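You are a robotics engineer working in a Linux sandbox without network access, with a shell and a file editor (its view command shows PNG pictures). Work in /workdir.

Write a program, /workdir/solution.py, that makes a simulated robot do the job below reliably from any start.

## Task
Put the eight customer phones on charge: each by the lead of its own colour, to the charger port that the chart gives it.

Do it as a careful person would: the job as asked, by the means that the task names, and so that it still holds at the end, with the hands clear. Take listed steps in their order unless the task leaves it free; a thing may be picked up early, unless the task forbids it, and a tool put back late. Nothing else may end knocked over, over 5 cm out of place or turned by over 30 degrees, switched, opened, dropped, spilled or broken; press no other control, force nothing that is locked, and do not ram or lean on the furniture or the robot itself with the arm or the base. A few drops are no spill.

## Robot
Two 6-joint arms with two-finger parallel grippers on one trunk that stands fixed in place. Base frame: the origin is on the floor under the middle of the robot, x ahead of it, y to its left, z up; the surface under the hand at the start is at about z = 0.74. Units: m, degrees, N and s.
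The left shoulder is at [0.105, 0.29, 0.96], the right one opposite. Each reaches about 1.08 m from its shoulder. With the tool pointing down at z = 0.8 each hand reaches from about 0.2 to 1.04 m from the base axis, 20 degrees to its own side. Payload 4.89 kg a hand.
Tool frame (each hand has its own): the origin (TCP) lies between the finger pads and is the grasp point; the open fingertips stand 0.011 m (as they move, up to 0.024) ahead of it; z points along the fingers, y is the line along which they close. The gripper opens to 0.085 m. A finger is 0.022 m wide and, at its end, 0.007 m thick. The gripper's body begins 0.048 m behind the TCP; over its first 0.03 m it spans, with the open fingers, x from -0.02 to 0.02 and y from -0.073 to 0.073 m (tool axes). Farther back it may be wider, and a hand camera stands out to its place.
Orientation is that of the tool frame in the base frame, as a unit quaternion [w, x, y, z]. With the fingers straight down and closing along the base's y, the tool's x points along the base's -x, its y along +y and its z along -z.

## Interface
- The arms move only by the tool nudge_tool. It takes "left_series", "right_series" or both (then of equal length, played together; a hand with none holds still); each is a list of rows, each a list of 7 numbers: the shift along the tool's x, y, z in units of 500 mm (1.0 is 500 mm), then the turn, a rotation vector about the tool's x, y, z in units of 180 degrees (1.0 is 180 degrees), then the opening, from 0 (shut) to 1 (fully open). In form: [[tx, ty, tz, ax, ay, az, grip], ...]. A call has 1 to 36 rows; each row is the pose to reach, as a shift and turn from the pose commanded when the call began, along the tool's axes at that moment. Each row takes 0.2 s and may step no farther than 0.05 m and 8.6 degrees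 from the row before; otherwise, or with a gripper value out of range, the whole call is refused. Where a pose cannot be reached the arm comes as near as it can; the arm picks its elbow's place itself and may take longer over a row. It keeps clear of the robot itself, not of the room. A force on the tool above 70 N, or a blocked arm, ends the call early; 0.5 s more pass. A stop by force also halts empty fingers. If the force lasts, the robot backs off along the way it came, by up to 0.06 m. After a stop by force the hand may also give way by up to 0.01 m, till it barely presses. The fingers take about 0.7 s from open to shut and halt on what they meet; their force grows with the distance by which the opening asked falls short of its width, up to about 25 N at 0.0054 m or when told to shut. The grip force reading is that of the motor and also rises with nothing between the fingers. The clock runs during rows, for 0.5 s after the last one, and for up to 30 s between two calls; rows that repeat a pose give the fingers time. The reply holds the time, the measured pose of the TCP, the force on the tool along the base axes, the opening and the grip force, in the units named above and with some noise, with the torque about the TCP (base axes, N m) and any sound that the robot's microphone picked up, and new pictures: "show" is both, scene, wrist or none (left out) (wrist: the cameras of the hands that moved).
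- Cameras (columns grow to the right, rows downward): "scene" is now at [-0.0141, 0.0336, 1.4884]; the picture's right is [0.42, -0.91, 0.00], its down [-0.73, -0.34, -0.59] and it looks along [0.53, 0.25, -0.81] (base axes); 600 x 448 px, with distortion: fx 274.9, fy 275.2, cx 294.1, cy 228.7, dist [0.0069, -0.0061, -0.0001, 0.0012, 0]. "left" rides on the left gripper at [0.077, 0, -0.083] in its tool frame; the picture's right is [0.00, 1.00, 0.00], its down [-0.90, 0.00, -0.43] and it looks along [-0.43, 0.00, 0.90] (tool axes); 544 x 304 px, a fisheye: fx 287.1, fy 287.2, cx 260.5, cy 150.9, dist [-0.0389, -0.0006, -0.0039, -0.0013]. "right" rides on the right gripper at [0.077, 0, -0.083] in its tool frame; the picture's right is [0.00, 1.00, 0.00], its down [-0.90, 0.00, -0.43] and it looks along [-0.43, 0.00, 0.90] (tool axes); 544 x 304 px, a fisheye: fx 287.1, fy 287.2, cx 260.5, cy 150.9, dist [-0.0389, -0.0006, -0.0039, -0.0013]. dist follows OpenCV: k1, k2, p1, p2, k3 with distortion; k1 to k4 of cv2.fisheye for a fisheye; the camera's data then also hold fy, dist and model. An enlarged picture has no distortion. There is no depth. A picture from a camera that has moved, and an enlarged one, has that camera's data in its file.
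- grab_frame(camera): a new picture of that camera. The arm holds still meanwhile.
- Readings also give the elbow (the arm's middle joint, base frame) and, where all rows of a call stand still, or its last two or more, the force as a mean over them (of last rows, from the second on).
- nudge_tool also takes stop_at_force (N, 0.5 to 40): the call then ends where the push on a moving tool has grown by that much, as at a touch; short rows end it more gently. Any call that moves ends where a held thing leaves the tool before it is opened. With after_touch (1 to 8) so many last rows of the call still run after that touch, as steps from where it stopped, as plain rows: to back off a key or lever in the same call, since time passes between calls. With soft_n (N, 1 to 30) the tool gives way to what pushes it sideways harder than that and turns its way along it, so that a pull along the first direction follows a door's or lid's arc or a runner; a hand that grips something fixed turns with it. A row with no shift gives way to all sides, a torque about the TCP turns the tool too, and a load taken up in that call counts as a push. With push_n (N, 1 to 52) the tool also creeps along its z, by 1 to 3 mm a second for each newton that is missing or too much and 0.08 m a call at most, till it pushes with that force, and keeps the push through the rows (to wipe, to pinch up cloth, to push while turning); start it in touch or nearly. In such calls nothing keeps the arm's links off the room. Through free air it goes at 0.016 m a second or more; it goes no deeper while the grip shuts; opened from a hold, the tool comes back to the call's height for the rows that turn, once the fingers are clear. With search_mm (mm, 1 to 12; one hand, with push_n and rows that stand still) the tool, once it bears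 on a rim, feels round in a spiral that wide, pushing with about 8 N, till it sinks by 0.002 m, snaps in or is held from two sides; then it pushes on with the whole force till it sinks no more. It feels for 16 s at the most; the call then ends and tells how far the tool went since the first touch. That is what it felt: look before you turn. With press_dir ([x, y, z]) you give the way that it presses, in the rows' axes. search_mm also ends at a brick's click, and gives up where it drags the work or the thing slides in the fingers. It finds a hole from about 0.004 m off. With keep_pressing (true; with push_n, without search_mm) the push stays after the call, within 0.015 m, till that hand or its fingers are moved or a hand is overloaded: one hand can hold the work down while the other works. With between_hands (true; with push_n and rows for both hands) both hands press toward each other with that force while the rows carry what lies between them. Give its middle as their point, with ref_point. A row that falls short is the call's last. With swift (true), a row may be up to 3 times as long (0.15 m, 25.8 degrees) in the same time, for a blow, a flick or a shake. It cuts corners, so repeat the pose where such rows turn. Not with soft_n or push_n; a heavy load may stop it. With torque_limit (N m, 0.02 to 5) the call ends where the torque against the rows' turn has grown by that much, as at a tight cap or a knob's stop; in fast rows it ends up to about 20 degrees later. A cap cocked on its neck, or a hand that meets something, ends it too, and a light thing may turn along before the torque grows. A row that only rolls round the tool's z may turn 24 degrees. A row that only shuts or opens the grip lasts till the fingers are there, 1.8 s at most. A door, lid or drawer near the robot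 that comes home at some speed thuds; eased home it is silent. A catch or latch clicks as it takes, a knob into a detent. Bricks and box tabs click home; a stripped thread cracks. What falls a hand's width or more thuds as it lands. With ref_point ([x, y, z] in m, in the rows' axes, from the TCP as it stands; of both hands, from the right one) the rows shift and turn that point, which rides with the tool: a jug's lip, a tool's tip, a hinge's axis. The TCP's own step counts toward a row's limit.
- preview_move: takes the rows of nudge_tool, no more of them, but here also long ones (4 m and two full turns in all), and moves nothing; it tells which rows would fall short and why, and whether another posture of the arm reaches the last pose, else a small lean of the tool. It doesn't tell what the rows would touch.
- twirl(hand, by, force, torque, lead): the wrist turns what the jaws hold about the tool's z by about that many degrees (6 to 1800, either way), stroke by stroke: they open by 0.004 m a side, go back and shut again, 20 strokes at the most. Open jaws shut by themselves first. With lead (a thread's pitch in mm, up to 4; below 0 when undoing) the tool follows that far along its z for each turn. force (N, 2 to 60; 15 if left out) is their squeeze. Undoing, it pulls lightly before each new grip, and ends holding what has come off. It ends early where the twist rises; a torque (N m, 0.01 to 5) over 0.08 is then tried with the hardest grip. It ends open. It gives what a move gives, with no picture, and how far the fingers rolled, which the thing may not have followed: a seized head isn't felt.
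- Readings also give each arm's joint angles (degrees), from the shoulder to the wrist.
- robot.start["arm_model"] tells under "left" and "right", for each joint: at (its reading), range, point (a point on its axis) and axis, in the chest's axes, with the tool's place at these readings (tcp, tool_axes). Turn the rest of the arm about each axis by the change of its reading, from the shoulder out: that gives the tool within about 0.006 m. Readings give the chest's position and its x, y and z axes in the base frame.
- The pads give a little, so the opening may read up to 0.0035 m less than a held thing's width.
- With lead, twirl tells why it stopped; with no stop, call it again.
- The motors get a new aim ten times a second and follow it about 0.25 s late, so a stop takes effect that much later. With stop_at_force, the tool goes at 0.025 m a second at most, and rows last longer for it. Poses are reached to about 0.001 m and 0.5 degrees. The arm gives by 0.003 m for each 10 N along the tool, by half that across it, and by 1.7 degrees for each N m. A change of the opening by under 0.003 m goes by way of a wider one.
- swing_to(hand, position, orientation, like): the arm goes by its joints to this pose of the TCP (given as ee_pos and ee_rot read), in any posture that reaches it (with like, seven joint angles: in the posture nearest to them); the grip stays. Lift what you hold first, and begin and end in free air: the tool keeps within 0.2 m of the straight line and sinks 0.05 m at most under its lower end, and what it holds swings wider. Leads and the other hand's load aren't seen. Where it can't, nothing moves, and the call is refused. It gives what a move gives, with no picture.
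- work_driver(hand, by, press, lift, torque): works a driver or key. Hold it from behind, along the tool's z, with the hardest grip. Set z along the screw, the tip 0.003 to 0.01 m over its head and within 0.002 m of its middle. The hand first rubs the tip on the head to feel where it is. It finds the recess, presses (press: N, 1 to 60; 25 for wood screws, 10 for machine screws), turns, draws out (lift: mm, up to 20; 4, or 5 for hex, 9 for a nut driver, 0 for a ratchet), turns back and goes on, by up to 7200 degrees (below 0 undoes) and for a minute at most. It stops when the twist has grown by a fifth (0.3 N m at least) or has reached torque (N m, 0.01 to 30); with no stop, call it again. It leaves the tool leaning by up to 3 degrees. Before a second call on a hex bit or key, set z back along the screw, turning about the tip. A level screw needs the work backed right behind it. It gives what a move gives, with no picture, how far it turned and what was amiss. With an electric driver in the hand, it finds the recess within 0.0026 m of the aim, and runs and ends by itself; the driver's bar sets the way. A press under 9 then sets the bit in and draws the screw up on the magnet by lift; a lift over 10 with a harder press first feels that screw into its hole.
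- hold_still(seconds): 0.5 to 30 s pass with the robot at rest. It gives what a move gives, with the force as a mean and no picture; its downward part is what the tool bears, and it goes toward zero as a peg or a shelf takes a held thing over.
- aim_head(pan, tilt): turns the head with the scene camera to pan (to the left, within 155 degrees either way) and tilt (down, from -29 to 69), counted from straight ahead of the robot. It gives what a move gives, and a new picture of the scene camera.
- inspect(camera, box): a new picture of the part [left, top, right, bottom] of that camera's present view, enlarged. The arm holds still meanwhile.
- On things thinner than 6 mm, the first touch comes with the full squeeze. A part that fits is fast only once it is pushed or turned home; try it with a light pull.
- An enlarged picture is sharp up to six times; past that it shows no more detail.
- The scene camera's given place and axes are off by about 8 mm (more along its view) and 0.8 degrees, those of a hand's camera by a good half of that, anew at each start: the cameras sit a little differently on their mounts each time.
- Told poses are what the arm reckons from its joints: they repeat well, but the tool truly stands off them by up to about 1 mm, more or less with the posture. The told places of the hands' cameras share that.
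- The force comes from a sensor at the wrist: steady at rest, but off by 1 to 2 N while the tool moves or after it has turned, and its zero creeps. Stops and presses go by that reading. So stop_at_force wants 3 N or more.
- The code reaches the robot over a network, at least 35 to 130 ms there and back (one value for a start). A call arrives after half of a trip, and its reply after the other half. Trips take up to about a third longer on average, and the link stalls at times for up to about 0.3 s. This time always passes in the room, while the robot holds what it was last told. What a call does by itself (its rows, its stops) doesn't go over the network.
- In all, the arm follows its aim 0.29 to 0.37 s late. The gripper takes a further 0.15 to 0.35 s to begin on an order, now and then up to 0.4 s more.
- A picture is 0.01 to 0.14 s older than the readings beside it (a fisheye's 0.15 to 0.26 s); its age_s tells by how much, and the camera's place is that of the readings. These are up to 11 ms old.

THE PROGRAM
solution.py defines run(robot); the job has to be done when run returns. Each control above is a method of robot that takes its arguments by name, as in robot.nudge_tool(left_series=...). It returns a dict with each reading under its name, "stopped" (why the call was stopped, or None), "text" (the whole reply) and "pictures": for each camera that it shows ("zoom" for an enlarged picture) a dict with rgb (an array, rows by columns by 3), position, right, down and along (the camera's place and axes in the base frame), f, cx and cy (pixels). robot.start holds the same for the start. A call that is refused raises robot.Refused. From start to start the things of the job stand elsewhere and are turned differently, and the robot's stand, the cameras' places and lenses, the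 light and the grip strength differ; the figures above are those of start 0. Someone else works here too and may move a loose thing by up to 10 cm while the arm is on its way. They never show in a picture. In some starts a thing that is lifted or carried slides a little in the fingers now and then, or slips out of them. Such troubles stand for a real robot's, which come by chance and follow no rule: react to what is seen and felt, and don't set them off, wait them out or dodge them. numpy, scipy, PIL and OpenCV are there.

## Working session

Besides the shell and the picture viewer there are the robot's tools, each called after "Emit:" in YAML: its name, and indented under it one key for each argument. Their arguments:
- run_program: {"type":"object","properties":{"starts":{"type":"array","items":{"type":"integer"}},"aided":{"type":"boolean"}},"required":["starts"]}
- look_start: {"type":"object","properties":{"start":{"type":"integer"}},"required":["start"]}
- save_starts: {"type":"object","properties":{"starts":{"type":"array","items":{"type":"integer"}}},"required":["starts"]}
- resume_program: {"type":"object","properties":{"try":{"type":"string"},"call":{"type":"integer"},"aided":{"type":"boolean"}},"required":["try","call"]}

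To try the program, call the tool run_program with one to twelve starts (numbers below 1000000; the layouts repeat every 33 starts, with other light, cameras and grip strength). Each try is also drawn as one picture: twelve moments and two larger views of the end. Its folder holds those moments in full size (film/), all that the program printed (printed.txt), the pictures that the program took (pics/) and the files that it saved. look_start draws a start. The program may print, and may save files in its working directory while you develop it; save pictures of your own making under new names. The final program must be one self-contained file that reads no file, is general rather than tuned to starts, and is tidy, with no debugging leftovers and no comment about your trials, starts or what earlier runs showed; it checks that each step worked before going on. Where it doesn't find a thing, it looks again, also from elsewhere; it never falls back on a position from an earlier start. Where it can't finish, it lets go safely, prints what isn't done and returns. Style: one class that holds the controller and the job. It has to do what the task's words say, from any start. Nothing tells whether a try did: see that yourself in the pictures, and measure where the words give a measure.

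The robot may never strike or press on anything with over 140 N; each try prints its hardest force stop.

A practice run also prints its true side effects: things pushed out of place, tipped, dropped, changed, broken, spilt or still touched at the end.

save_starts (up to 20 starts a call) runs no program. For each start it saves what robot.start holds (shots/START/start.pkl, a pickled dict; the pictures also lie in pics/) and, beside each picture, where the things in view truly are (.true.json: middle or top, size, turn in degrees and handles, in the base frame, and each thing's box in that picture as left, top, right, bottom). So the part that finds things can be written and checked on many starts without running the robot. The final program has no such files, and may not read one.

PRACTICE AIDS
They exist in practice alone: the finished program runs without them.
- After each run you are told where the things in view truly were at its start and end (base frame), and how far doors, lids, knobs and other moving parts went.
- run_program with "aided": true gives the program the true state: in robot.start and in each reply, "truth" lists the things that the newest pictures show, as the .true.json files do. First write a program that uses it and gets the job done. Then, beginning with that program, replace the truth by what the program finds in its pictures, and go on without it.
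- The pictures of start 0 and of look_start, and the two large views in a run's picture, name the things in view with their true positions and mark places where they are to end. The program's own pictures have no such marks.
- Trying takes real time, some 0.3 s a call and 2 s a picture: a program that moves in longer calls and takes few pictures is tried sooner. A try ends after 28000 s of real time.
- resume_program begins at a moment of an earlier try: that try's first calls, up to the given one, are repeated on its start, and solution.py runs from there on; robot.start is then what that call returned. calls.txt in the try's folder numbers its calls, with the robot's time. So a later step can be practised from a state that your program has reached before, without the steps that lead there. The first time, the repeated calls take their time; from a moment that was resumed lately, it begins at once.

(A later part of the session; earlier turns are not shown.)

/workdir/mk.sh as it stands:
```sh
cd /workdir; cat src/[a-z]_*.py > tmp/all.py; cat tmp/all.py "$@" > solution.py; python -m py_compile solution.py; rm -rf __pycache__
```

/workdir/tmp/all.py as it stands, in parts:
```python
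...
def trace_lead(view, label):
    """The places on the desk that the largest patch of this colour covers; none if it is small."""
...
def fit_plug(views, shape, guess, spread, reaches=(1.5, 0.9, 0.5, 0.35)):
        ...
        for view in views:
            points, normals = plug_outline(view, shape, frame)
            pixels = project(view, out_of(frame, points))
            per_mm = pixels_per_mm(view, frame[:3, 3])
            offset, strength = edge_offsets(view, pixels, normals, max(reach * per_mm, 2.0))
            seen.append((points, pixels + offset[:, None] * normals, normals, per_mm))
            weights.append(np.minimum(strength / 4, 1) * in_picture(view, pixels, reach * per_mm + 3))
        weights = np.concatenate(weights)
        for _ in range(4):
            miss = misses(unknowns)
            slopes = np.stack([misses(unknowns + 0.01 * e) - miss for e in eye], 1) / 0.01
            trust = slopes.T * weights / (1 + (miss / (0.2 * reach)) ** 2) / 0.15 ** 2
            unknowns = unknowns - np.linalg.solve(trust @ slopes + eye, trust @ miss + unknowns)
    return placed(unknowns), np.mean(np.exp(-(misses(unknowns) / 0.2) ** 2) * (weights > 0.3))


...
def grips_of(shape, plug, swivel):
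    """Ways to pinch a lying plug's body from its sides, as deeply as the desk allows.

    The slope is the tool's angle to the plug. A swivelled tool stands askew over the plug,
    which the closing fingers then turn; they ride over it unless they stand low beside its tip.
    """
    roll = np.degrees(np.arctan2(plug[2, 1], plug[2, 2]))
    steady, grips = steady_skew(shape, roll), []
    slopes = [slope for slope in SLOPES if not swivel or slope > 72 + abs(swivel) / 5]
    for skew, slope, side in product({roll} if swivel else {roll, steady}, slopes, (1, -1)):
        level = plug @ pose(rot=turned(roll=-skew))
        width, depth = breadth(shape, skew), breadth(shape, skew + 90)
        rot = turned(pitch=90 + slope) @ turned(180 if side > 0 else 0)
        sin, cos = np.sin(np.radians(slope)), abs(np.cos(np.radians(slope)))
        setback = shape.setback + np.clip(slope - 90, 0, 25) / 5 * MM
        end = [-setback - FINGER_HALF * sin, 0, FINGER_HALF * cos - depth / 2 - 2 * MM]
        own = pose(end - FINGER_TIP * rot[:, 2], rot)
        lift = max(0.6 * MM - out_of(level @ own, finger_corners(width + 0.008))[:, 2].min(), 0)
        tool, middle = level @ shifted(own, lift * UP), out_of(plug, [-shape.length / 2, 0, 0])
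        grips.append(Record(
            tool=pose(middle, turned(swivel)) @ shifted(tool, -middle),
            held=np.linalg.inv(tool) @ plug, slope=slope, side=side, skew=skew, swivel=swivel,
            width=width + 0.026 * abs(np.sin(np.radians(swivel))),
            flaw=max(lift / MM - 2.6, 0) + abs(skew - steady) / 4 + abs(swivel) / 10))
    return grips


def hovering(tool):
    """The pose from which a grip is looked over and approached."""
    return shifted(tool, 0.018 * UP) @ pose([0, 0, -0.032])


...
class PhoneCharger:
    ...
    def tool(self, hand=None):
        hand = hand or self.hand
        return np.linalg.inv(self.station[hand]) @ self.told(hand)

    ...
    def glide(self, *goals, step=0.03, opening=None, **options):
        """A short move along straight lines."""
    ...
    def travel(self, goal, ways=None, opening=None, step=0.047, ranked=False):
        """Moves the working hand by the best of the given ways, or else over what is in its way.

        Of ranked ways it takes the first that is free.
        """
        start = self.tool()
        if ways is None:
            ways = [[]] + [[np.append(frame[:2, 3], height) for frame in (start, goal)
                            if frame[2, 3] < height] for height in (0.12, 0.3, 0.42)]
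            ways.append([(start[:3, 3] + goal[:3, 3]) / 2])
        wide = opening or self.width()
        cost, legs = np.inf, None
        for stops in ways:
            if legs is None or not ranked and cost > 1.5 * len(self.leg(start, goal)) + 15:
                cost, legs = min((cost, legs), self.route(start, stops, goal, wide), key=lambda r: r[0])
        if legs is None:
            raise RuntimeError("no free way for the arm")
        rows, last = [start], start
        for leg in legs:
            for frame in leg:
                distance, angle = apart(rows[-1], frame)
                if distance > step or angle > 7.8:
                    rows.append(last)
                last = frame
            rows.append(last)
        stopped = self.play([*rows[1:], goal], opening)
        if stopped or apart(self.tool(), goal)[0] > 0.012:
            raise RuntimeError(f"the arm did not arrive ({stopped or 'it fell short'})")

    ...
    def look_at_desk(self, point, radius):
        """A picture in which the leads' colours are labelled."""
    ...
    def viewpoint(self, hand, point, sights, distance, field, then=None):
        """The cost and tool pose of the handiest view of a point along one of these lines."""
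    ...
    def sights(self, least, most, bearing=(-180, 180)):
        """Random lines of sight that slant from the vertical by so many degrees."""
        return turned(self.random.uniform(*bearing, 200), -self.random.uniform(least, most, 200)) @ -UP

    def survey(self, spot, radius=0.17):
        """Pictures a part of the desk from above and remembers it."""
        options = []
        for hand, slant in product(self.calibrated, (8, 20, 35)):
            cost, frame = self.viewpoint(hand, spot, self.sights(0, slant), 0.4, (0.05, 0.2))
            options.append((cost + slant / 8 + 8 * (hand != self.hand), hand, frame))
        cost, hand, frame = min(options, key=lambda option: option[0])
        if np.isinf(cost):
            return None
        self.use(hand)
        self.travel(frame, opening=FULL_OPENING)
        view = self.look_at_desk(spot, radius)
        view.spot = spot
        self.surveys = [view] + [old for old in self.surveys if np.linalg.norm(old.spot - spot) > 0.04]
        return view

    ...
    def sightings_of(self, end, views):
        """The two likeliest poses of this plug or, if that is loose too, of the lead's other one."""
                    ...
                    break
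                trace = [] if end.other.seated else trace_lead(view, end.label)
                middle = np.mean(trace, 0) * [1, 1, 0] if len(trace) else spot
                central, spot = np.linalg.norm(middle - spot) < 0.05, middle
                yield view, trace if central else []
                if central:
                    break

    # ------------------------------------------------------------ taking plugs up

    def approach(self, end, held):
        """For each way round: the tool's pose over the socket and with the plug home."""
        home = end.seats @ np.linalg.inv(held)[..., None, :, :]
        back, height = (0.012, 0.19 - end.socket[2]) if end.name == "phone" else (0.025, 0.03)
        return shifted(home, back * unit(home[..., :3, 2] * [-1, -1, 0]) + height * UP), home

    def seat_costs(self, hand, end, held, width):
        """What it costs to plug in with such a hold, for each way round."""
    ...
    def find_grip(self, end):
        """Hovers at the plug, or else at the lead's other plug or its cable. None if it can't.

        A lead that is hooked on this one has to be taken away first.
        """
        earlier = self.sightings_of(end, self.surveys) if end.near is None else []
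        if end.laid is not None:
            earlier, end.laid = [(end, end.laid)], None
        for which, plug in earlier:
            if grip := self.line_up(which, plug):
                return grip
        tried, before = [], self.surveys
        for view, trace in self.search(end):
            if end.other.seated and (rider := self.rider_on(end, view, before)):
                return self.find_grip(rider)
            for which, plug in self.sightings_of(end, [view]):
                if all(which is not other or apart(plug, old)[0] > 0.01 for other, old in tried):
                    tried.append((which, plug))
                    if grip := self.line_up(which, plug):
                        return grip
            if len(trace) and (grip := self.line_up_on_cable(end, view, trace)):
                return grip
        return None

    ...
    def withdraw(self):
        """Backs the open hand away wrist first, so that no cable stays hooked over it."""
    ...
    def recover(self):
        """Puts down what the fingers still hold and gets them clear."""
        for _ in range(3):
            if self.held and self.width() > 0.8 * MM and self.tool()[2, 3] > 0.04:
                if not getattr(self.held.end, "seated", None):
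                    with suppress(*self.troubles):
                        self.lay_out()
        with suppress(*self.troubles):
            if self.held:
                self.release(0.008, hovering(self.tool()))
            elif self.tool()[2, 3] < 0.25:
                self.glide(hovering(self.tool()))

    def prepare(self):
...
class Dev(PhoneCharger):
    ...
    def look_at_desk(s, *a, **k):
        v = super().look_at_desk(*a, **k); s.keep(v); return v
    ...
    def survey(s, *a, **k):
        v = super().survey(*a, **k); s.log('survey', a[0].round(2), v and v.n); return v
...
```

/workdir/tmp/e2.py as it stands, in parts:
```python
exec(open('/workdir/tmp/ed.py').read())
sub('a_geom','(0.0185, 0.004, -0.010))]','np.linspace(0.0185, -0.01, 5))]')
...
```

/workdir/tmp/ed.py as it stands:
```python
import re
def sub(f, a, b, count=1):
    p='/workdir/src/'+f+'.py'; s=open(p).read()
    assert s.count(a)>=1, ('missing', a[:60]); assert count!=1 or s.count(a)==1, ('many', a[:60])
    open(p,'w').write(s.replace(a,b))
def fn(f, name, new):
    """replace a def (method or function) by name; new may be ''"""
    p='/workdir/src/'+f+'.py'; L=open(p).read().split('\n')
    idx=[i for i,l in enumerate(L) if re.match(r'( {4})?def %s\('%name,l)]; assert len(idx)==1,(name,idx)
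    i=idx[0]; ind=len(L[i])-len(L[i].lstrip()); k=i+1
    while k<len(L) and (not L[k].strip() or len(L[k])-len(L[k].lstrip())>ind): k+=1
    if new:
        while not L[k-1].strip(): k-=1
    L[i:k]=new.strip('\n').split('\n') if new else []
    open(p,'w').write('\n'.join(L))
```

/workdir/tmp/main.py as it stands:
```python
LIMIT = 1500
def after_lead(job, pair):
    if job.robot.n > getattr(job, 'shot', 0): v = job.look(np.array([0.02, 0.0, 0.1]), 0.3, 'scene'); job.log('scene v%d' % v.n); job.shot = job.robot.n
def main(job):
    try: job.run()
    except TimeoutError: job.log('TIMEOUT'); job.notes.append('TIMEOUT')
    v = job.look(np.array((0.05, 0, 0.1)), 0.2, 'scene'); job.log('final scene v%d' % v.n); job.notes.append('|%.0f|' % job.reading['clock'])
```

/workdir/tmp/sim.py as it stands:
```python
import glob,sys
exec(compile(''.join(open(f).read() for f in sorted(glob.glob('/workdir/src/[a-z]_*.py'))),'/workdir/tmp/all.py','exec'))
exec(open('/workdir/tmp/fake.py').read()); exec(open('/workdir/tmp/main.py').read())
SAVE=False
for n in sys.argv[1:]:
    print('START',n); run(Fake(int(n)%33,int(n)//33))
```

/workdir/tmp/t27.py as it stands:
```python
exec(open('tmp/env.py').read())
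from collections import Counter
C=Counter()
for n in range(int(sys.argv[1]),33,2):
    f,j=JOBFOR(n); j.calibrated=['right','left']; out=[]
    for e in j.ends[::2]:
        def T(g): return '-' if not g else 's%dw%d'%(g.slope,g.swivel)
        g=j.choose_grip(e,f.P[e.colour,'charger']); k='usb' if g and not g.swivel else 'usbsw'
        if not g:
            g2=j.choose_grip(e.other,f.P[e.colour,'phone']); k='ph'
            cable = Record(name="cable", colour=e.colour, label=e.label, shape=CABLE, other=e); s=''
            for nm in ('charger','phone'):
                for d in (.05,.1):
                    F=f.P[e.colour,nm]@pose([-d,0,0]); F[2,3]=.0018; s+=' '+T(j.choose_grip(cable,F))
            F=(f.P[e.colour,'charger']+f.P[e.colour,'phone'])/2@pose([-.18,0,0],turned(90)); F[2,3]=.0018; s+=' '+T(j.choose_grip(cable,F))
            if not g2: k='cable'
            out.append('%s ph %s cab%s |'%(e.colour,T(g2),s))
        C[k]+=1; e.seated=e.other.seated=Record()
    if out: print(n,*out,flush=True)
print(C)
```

```bash
cd /workdir && cat > tmp/e.py <<'E'
exec(open('/workdir/tmp/ed.py').read())
sub('e_main','''            ways.append([(start[:3, 3] + goal[:3, 3]) / 2])
''','''            middle = (start[:3, 3] + goal[:3, 3]) / 2
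            ways += [[stop] for stop in (middle, start[:3, 3], *self.random.normal(middle, 0.07, (3, 3)))]
''')
sub('d_grip','slope > 72 + abs(swivel) / 5','slope > 66 + 0.6 * abs(swivel)')
sub('e_main','''    def survey(self, spot, radius=0.17):
        """Pictures a part of the desk from above and remembers it."""
        options = []
        for hand, slant in product(self.calibrated, (8, 20, 35)):
            cost, frame = self.viewpoint(hand, spot, self.sights(0, slant), 0.4, (0.05, 0.2))
            options.append((cost + slant / 8 + 8 * (hand != self.hand), hand, frame))
''','''    def survey(self, spot, slants=((0, 8), (0, 20), (0, 35))):
        """Pictures a part of the desk from above and remembers it."""
        options = []
        for hand, slant in product(self.calibrated, slants):
            cost, frame = self.viewpoint(hand, spot, self.sights(*slant), 0.4, (0.05, 0.2))
            options.append((cost + slant[1] / 8 + 8 * (hand != self.hand), hand, frame))
''')
sub('e_main','view = self.look_at_desk(spot, radius)\n        view.spot','view = self.look_at_desk(spot, 0.17)\n        view.spot')
sub('e_main','''            for which, plug in self.sightings_of(end, [view]):
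''','''            sightings = self.sightings_of(end, [view])
            if (sightings or len(trace)) and all(which is not end for which, _ in sightings):
                sightings = self.sightings_of(end, [view, *self.look_past_glare(end, view)])
            for which, plug in sightings:
''')
sub('e_main','''    # ------------------------------------------------------------ taking plugs up
''','''    def look_past_glare(self, end, view):
        """A slanting picture of a lead, if one can be had: from above a plug may shine like the wood."""
        trace = trace_lead(view, end.label)
        slanting = self.survey(trace.mean(0) if len(trace) else view.spot, [(28, 38)])
        return [slanting] if slanting else []

    # ------------------------------------------------------------ taking plugs up
''')
sub('e_main','''            elif self.tool()[2, 3] < 0.25:
                self.glide(hovering(self.tool()))
''','''            elif self.tool()[2, 3] < 0.1:
                self.glide(hovering(self.tool()))
            else:
                self.withdraw()
''')
sub('e_main','''        for _ in range(4):
            try:
                if "left"''','''        for _ in range(6):
            try:
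                if "left"''')
E
python tmp/e.py && python tmp/t27.py 0 2>&1 | tail -12
```

```text
14 blue ph s90w0 cab s90w0 s102w0 s96w0 s108w0 s135w-60 |
18 blue ph s85w0 cab s85w0 s96w0 s90w0 s102w0 s125w-60 |
Counter({'usb': 130, 'usbsw': 4, 'ph': 2})
```

```bash
cd /workdir && sed -n 110,253p src/a_geom.py && cat src/b_vis.py
```

```text
    rot[..., i, j] = -np.sin(angle)
    return rot


def turned(yaw=0.0, pitch=0.0, roll=0.0):
    return spin(2, np.radians(yaw)) @ spin(1, np.radians(pitch)) @ spin(0, np.radians(roll))


def pose(place=(0, 0, 0), rot=np.eye(3)):
    place, rot = np.asarray(place, float), np.asarray(rot, float)
    frame = np.zeros(np.broadcast_shapes(place.shape[:-1], rot.shape[:-2]) + (4, 4))
    frame[..., :3, :3], frame[..., :3, 3], frame[..., 3, 3] = rot, place, 1
    return frame


def twist(six):
    """The pose given by a shift and a rotation vector."""
    six = np.asarray(six, float)
    return pose(six[..., :3], Rotation.from_rotvec(six[..., 3:]).as_matrix())


def shifted(frame, by):
    return pose(by) @ frame


def into(frame, points):
    """Outer points in the frame's own coordinates."""
    return (np.asarray(points) - frame[:3, 3]) @ frame[:3, :3]


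def out_of(frame, points):
    return np.asarray(points) @ frame[:3, :3].T + frame[:3, 3]


def carried(frames, points):
    """The same points in each of many frames."""
    return points @ np.swapaxes(frames[..., :3, :3], -1, -2) + frames[..., None, :3, 3]


def apart(a, b):
    """The distance and the angle (degrees) between two poses."""
    turn = Rotation.from_matrix(a[:3, :3].T @ b[:3, :3]).magnitude()
    return np.linalg.norm(a[:3, 3] - b[:3, 3]), np.degrees(turn)


def forward(hand, joints):
    q1, q2, q3, q4, q5, q6 = np.moveaxis(joints, -1, 0)
    nod = q2 + q3 - q4
    wrist = np.stack([
        UPPER_ARM * np.sin(q2) + FOREARM * np.sin(q2 + q3) + WRIST_AHEAD * np.cos(nod),
        np.full_like(q1, WRIST_SIDE),
        UPPER_ARM * np.cos(q2) + FOREARM * np.cos(q2 + q3) - WRIST_AHEAD * np.sin(nod)], -1)
    rot = spin(2, q1) @ spin(1, nod) @ spin(0, np.pi / 2 - q5) @ FINGERS_DOWN @ spin(2, q6)
    place = ARM_BASE + (spin(2, q1) @ wrist[..., None])[..., 0] + TOOL_LENGTH * rot[..., 2]
    return pose(place @ MIRROR, MIRROR @ rot @ MIRROR) if hand == "left" else pose(place, rot)


def inverse(hand, frames):
    """Joint angles for tool poses, elbow up and wrist unflipped; NaN where out of reach."""
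    place, rot = frames[..., :3, 3], frames[..., :3, :3]
    if hand == "left":
        place, rot = place @ MIRROR, MIRROR @ rot @ MIRROR
    x, y, z = np.moveaxis(place - TOOL_LENGTH * rot[..., 2] - ARM_BASE, -1, 0)
    with np.errstate(invalid="ignore"):
        q1 = np.arctan2(y, x) - np.arcsin(WRIST_SIDE / np.hypot(x, y))
        rot = spin(2, -q1) @ rot
        lean, nod = np.arcsin(rot[..., 1, 2]), np.arctan2(-rot[..., 0, 2], -rot[..., 2, 2])
        roll = FINGERS_DOWN @ spin(0, -lean) @ spin(1, -nod) @ rot
        out = np.sqrt(x * x + y * y - WRIST_SIDE ** 2) - WRIST_AHEAD * np.cos(nod)
        up = z + WRIST_AHEAD * np.sin(nod)
        stretch = (out ** 2 + up ** 2 - UPPER_ARM ** 2 - FOREARM ** 2) / (2 * UPPER_ARM * FOREARM)
        q3 = np.arccos(np.where(stretch < 1.02, np.minimum(stretch, 1), np.nan))
        q2 = (np.arctan2(out, up)
              - np.arctan2(FOREARM * np.sin(q3), UPPER_ARM + FOREARM * np.cos(q3)))
    return np.stack([q1, q2, q3, q2 + q3 - nod, np.pi / 2 - lean,
                     np.arctan2(roll[..., 1, 0], roll[..., 0, 0])], -1)


def tool_balls(opening):
    """Balls (x, y, z, radius) that cover the gripper and its camera; 20 for the pads first."""
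    half = opening / 2
    balls = [(x, side * (half + 0.0035), z, 0.0045)
             for x, side, z in product((-0.007, 0.007), (-1, 1), np.linspace(0.0185, -0.01, 5))]
    for side in (-1, 1):
        balls += [(0, side * (half + 0.017), -0.026, 0.016),
                  (0, side * (0.040 + half / 3), -0.048, 0.019),
                  (0, side * (0.045 + half / 4), -0.068, 0.020), (0, side * 0.020, -0.060, 0.021),
                  (0, side * 0.022, -0.088, 0.028)]
    balls += [(0, 0, z, 0.041) for z in (-0.108, -0.135, -0.165, -0.195, -0.225)]
    balls += [(0, 0, -0.255, 0.050), (0.083, 0, -0.094, 0.020), (0.055, 0, -0.108, 0.012),
              (-0.042, 0, -0.085, 0.021), (-0.042, 0, -0.100, 0.021)]
    return np.array(balls)


def arm_balls(hand, joints):
    """Balls that cover the arm's links: 8 for the wrist first. Gives centres and radii."""
    q1, q2, q3, q4 = np.moveaxis(joints[..., :4], -1, 0)
    base = spin(2, q1)
    side = base[..., 1]
    upper, fore, ahead = ((base @ spin(1, q))[..., 2]
                          for q in (q2, q2 + q3, q2 + q3 - q4 + np.pi / 2))
    elbow = UPPER_ARM * upper + 0.007 * side
    wrist = elbow + FOREARM * fore
    balls = [(wrist + s * side, 0.044) for s in (-0.018, 0.02, 0.055, 0.09)]
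    balls += [(wrist + 0.127 * side + s * ahead, 0.044) for s in (-0.018, 0.02, 0.05, 0.08)]
    balls += [(elbow + s * fore, 0.044) for s in np.linspace(0.06, 0.35, 7)]
    balls += [(elbow + s * side, 0.062) for s in (0.015, 0.08, 0.145)]
    balls += [(0.138 * side + s * upper, 0.062) for s in np.linspace(0, 0.36, 6)]
    balls += [(0.07 * side, 0.065)] + [(0 * side - s * UP, 0.11) for s in (0, 0.07, 0.14)]
    centres = np.stack([centre for centre, _ in balls], -2) + ARM_BASE
    return centres @ MIRROR if hand == "left" else centres, np.array([r for _, r in balls])


def box_distance(points, boxes):
    """The distance from each point to the nearest of the boxes, negative inside."""
    x, y, z = np.moveaxis(np.asarray(points, np.float32), -1, 0).copy()
    nearest = np.ones_like(x)
    for x0, x1, y0, y1, z0, z1 in np.asarray(boxes, np.float32):
        gaps = np.maximum(x0 - x, x - x1), np.maximum(y0 - y, y - y1), np.maximum(z0 - z, z - z1)
        outside = np.sqrt(sum(np.maximum(gap, 0) ** 2 for gap in gaps))
        nearest = np.minimum(nearest, outside + np.minimum(np.maximum.reduce(gaps), 0))
    return nearest


def ball_distance(centres, radii, others, other_radii):
    """The least gap between two sets of balls."""
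    square = ((centres ** 2).sum(-1)[..., None] + (others ** 2).sum(-1)[..., None, :]
              - 2 * centres @ np.swapaxes(others, -1, -2))
    return (np.sqrt(abs(square)) - radii[:, None] - other_radii).min((-1, -2))


def box_at(point, half_x, half_y, below, above):
    x, y, z = point
    return x - half_x, x + half_x, y - half_y, y + half_y, z - below, z + above


def box_corners(box):
    return np.array(list(product(box[0:2], box[2:4], box[4:6])))


def grid(*axes):
    return np.stack(np.meshgrid(*axes, indexing="ij"), -1).reshape(-1, len(axes))


# ---------------------------------------------------------------- pictures

def project(view, points):
    local = into(view.frame, points)
    return view.centre + view.f * local[..., :2] / np.maximum(local[..., 2:], 0.005)


def on_level(view, pixels, height):
    """Where the rays through these pixels meet a level plane."""
    flat = (np.asarray(pixels, float) - view.centre) / view.f
    rays = np.concatenate([flat, np.ones_like(flat[..., :1])], -1) @ view.frame[:3, :3].T
    return view.frame[:3, 3] + rays * (height - view.frame[2, 3]) / np.minimum(rays[..., 2:], -0.01)


def pixels_per_mm(view, point):
    return view.f * MM / max(into(view.frame, point)[2], 0.03)


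def sample(image, pixels, outside=0.0):
    """The image's values at pixel positions of any shape."""
    flat = np.asarray(pixels, np.float32).reshape(-1, 2)
    padded = np.resize(flat, (len(flat) // 512 + 1, 512, 2))
    values = cv2.remap(image, padded, None, cv2.INTER_LINEAR, borderValue=(outside,) * 4)
    return values.reshape(-1, *image.shape[2:])[:len(flat)].reshape(
        np.shape(pixels)[:-1] + image.shape[2:])


def in_picture(view, pixels, margin=2):
    size = np.array(view.rgb.shape[1::-1])
    return ((pixels > margin) & (pixels < size - 1 - margin)).all(-1)


def tint(rgb):
    """Logarithmic colour: red against green, blue against green, and brightness."""
    log = np.log(np.asarray(rgb, np.float32) + 8)
    return np.stack([log[..., 0] - log[..., 1], log[..., 2] - log[..., 1], log.mean(-1)], -1)


def find_station(view):
    """The station's rough pose: a grey box on bare wood with a row of gaudy phones behind."""
    colours = tint(cv2.GaussianBlur(view.rgb, (0, 0), 1.0))
    desk = project(view, grid(np.linspace(0.4, 0.6, 20), np.linspace(-0.3, 0.5, 40), [DESK_HEIGHT]))
    off = colours - np.median(sample(colours, desk[in_picture(view, desk)]), 0)
    unlike_wood = np.linalg.norm(off[..., :2], axis=-1)
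    unlike_grey = np.linalg.norm(off[..., :2] + tint(WOOD)[:2], axis=-1)
    along = np.linspace(-0.12, 0.12, 25)
    features = (
        (np.clip(-off[..., 2] / 0.6, 0, 1), grid([-0.026], along, [0.008, 0.025, 0.055])),
        (np.clip((unlike_wood - unlike_grey) / 0.2, 0, 1), grid([-0.015, 0.015], along, [0.062])),
        (np.clip(np.minimum(unlike_wood, unlike_grey) / 0.4, 0, 1),
         grid([0.078, 0.11], along, [0.12, 0.14])),
        (np.clip(1 - unlike_wood / 0.3, 0, 1), grid([-0.045, -0.06], along, [0.0])),
        (np.clip(1 - unlike_wood / 0.3, 0, 1), grid([-0.026], [-0.15, 0.145], [0.02, 0.04, 0.06])))
    places = grid(np.arange(0.35, 0.9, 0.005), np.arange(-0.2, 0.55, 0.005), [DESK_HEIGHT])
    best, found = 0.0, None
    for yaw in range(-12, 13, 3):
        score = sum(sample(image.astype(np.float32),
                           project(view, places[:, None] + points @ turned(yaw).T)).mean(1)
                    for image, points in features) / len(features)
        if score.max() > best:
            best, found = score.max(), pose(places[score.argmax()], turned(yaw))
    return found, best


def lens_pixel(lens, ray):
    """The pixel of a camera's plain picture that looks along a ray in the camera's axes."""
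    side = np.hypot(*ray[:2]) + 1e-9
    radius = side / ray[2]
    if "fisheye" in lens.get("model", ""):
        angle = np.arctan2(side, ray[2])
        radius = angle * np.polyval([*lens["dist"][::-1], 1], angle ** 2)
    return np.array([lens["cx"], lens["cy"]]) + lens["f"] * radius * ray[:2] / side


def view_of(picture):
    told = pose(picture["position"], np.array([picture[k] for k in ("right", "down", "along")]).T)
    return Record(rgb=np.asarray(picture["rgb"], np.float32), f=picture["f"], told=told, frame=told,
                  centre=np.array([picture["cx"], picture["cy"]]), pads=None)


def name_colours(view, points, slack):
    """Which of the eight colours is at each of eight points, and the worst mismatch."""
    wanted = tint([colour.rgb for colour in COLOURS.values()])
    tints = tint(cv2.GaussianBlur(view.rgb, (0, 0), 1.0))
    steps = np.linspace(-slack, slack, 21) / MM * pixels_per_mm(view, points.mean(0))
    answers = []
    for seen in sample(tints, project(view, points) + grid(steps, steps)[:, None]):
        unlike = np.linalg.norm(
            ((seen - seen.mean(0))[:, None] - (wanted - wanted.mean(0))) * [1, 1, 0.5], axis=-1)
        pairs = linear_sum_assignment(unlike ** 2)
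        answers.append((unlike[pairs].max(), [list(COLOURS)[k] for k in pairs[1]]))
    return min(answers)[::-1]


def hidden_pixels(view, solids):
    """The pixels that these convex solids cover; each is given by its corners."""
    hidden = np.zeros(view.rgb.shape[:2], np.uint8)
    for corners in solids:
        depths = into(view.frame, corners)[:, 2] - 0.02
        cuts = [a + (b - a) * ahead / (ahead - behind)
                for (a, ahead), (b, behind) in product(zip(corners, depths), repeat=2)
                if ahead > 0 >= behind]
        if depths.max() > 0:
            pixels = project(view, np.vstack([corners[depths > 0], *cuts]))
            cv2.fillConvexPoly(hidden, cv2.convexHull(pixels.astype(np.int32)), 1)
    return cv2.dilate(hidden, np.ones((5, 5))) > 0


def beyond_desk(view):
    """The pixels that look past the desk's edges."""
    pixels = np.dstack(np.indices(view.rgb.shape[:2])[::-1])
    return box_distance(on_level(view, pixels, 0.0), [DESK]) > MM


def find_lamps(view, height):
    """The pixels of all small bright green dots."""
    size = view.f * 0.0028 / np.linalg.norm(
        on_level(view, np.array(view.rgb.shape[1::-1]) / 2, height) - view.frame[:3, 3])
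    reach = int(max(5, size * 1.2))
    smooth = cv2.GaussianBlur(view.rgb, (0, 0), reach / 5)
    green = smooth[..., 1] - (smooth[..., 0] + smooth[..., 2]) / 2
    kernel = np.ones((2 * reach + 1,) * 2, np.uint8)
    dots = cv2.morphologyEx(green, cv2.MORPH_TOPHAT, kernel)
    found = []
    for row, col in zip(*np.nonzero((dots == cv2.dilate(dots, kernel)) & (dots > 12) & (green > 8))):
        patch = dots[max(row - reach, 0):row + reach + 1, max(col - reach, 0):col + reach + 1]
        if patch.shape != kernel.shape:
            continue
        patch = np.clip(patch - 0.4 * dots[row, col], 0, None)
        if not (patch[[0, -1]].any() or patch[:, [0, -1]].any()):
            found.append(np.array(ndimage.center_of_mass(patch))[::-1] + [col - reach, row - reach])
    return np.array(found).reshape(-1, 2)


def match_lamp_row(view, pixels, rough):
    """The station's pose from a picture that shows all eight lamps, or None."""
    points = on_level(view, pixels, rough[2, 3] + LAMPS[0, 2])
    for first, last in product(points, points):
        row = first - last
        if abs(np.linalg.norm(row) - 0.21) < 0.012 and unit(row) @ rough[:3, 1] > 0.9:
            if cKDTree(points).query(np.linspace(first, last, 8))[0].max() < 0.003:
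                rot = spin(2, np.arctan2(-row[0], row[1]))
                return pose((first + last) / 2 - rot @ LAMPS.mean(0), rot)
    return None


def match_lamps(view, pixels, station):
    """The lamps that lie near the found dots, and these dots."""
    gap, nearest = cKDTree(LAMPS).query(
        into(station, on_level(view, pixels, station[2, 3] + LAMPS[0, 2])))
    return LAMPS[nearest[gap < 0.012]], pixels[gap < 0.012]


def adjust(sightings, station):
    """The station's pose and the camera's offset on its mount that best explain the lamps."""
    def solution(x):
        return station @ pose(x[:3] * MM, turned(x[3])), twist(x[4:] * np.repeat([0.003, 0.005], 3))

    def misses(x):
        place, mount = solution(x)
        return np.concatenate([0.1 * x[4:]] + [
            (project(Record(f=view.f, centre=view.centre, frame=view.told @ mount),
                     out_of(place, lamps)) - pixels).ravel()
            / pixels_per_mm(view, out_of(station, lamps.mean(0)))
            for view, lamps, pixels in sightings])

    fit = least_squares(misses, np.zeros(10), loss="soft_l1", f_scale=0.3)
    return *solution(fit.x), np.median(abs(fit.fun[6:]))
```

```bash
cd /workdir && cat src/[a-y]_*.py | awk 'length>100' | wc -l; cat src/[a-y]_*.py | awk '{print length}' | sort -n | tail -3; python -m pyflakes --version; python -m pycodestyle --version; python tmp/sim.py 8 > tmp/o.txt; tail -3 tmp/o.txt | cut -c1-300
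```

```text
38
107
107
108
All eight phones are on charge.
[416 690 68] final scene v112
[416 690 68] END seated 16 pics 112 real 68 lay:reph lay:grph lay:orph lay:piph |690|
python3.13: No module named pyflakes
python3.13: No module named pycodestyle
```

```bash
cd /workdir && sh mk.sh tmp/main.py && cp -r src tmp/src_v8
```

```text
(no output)
```

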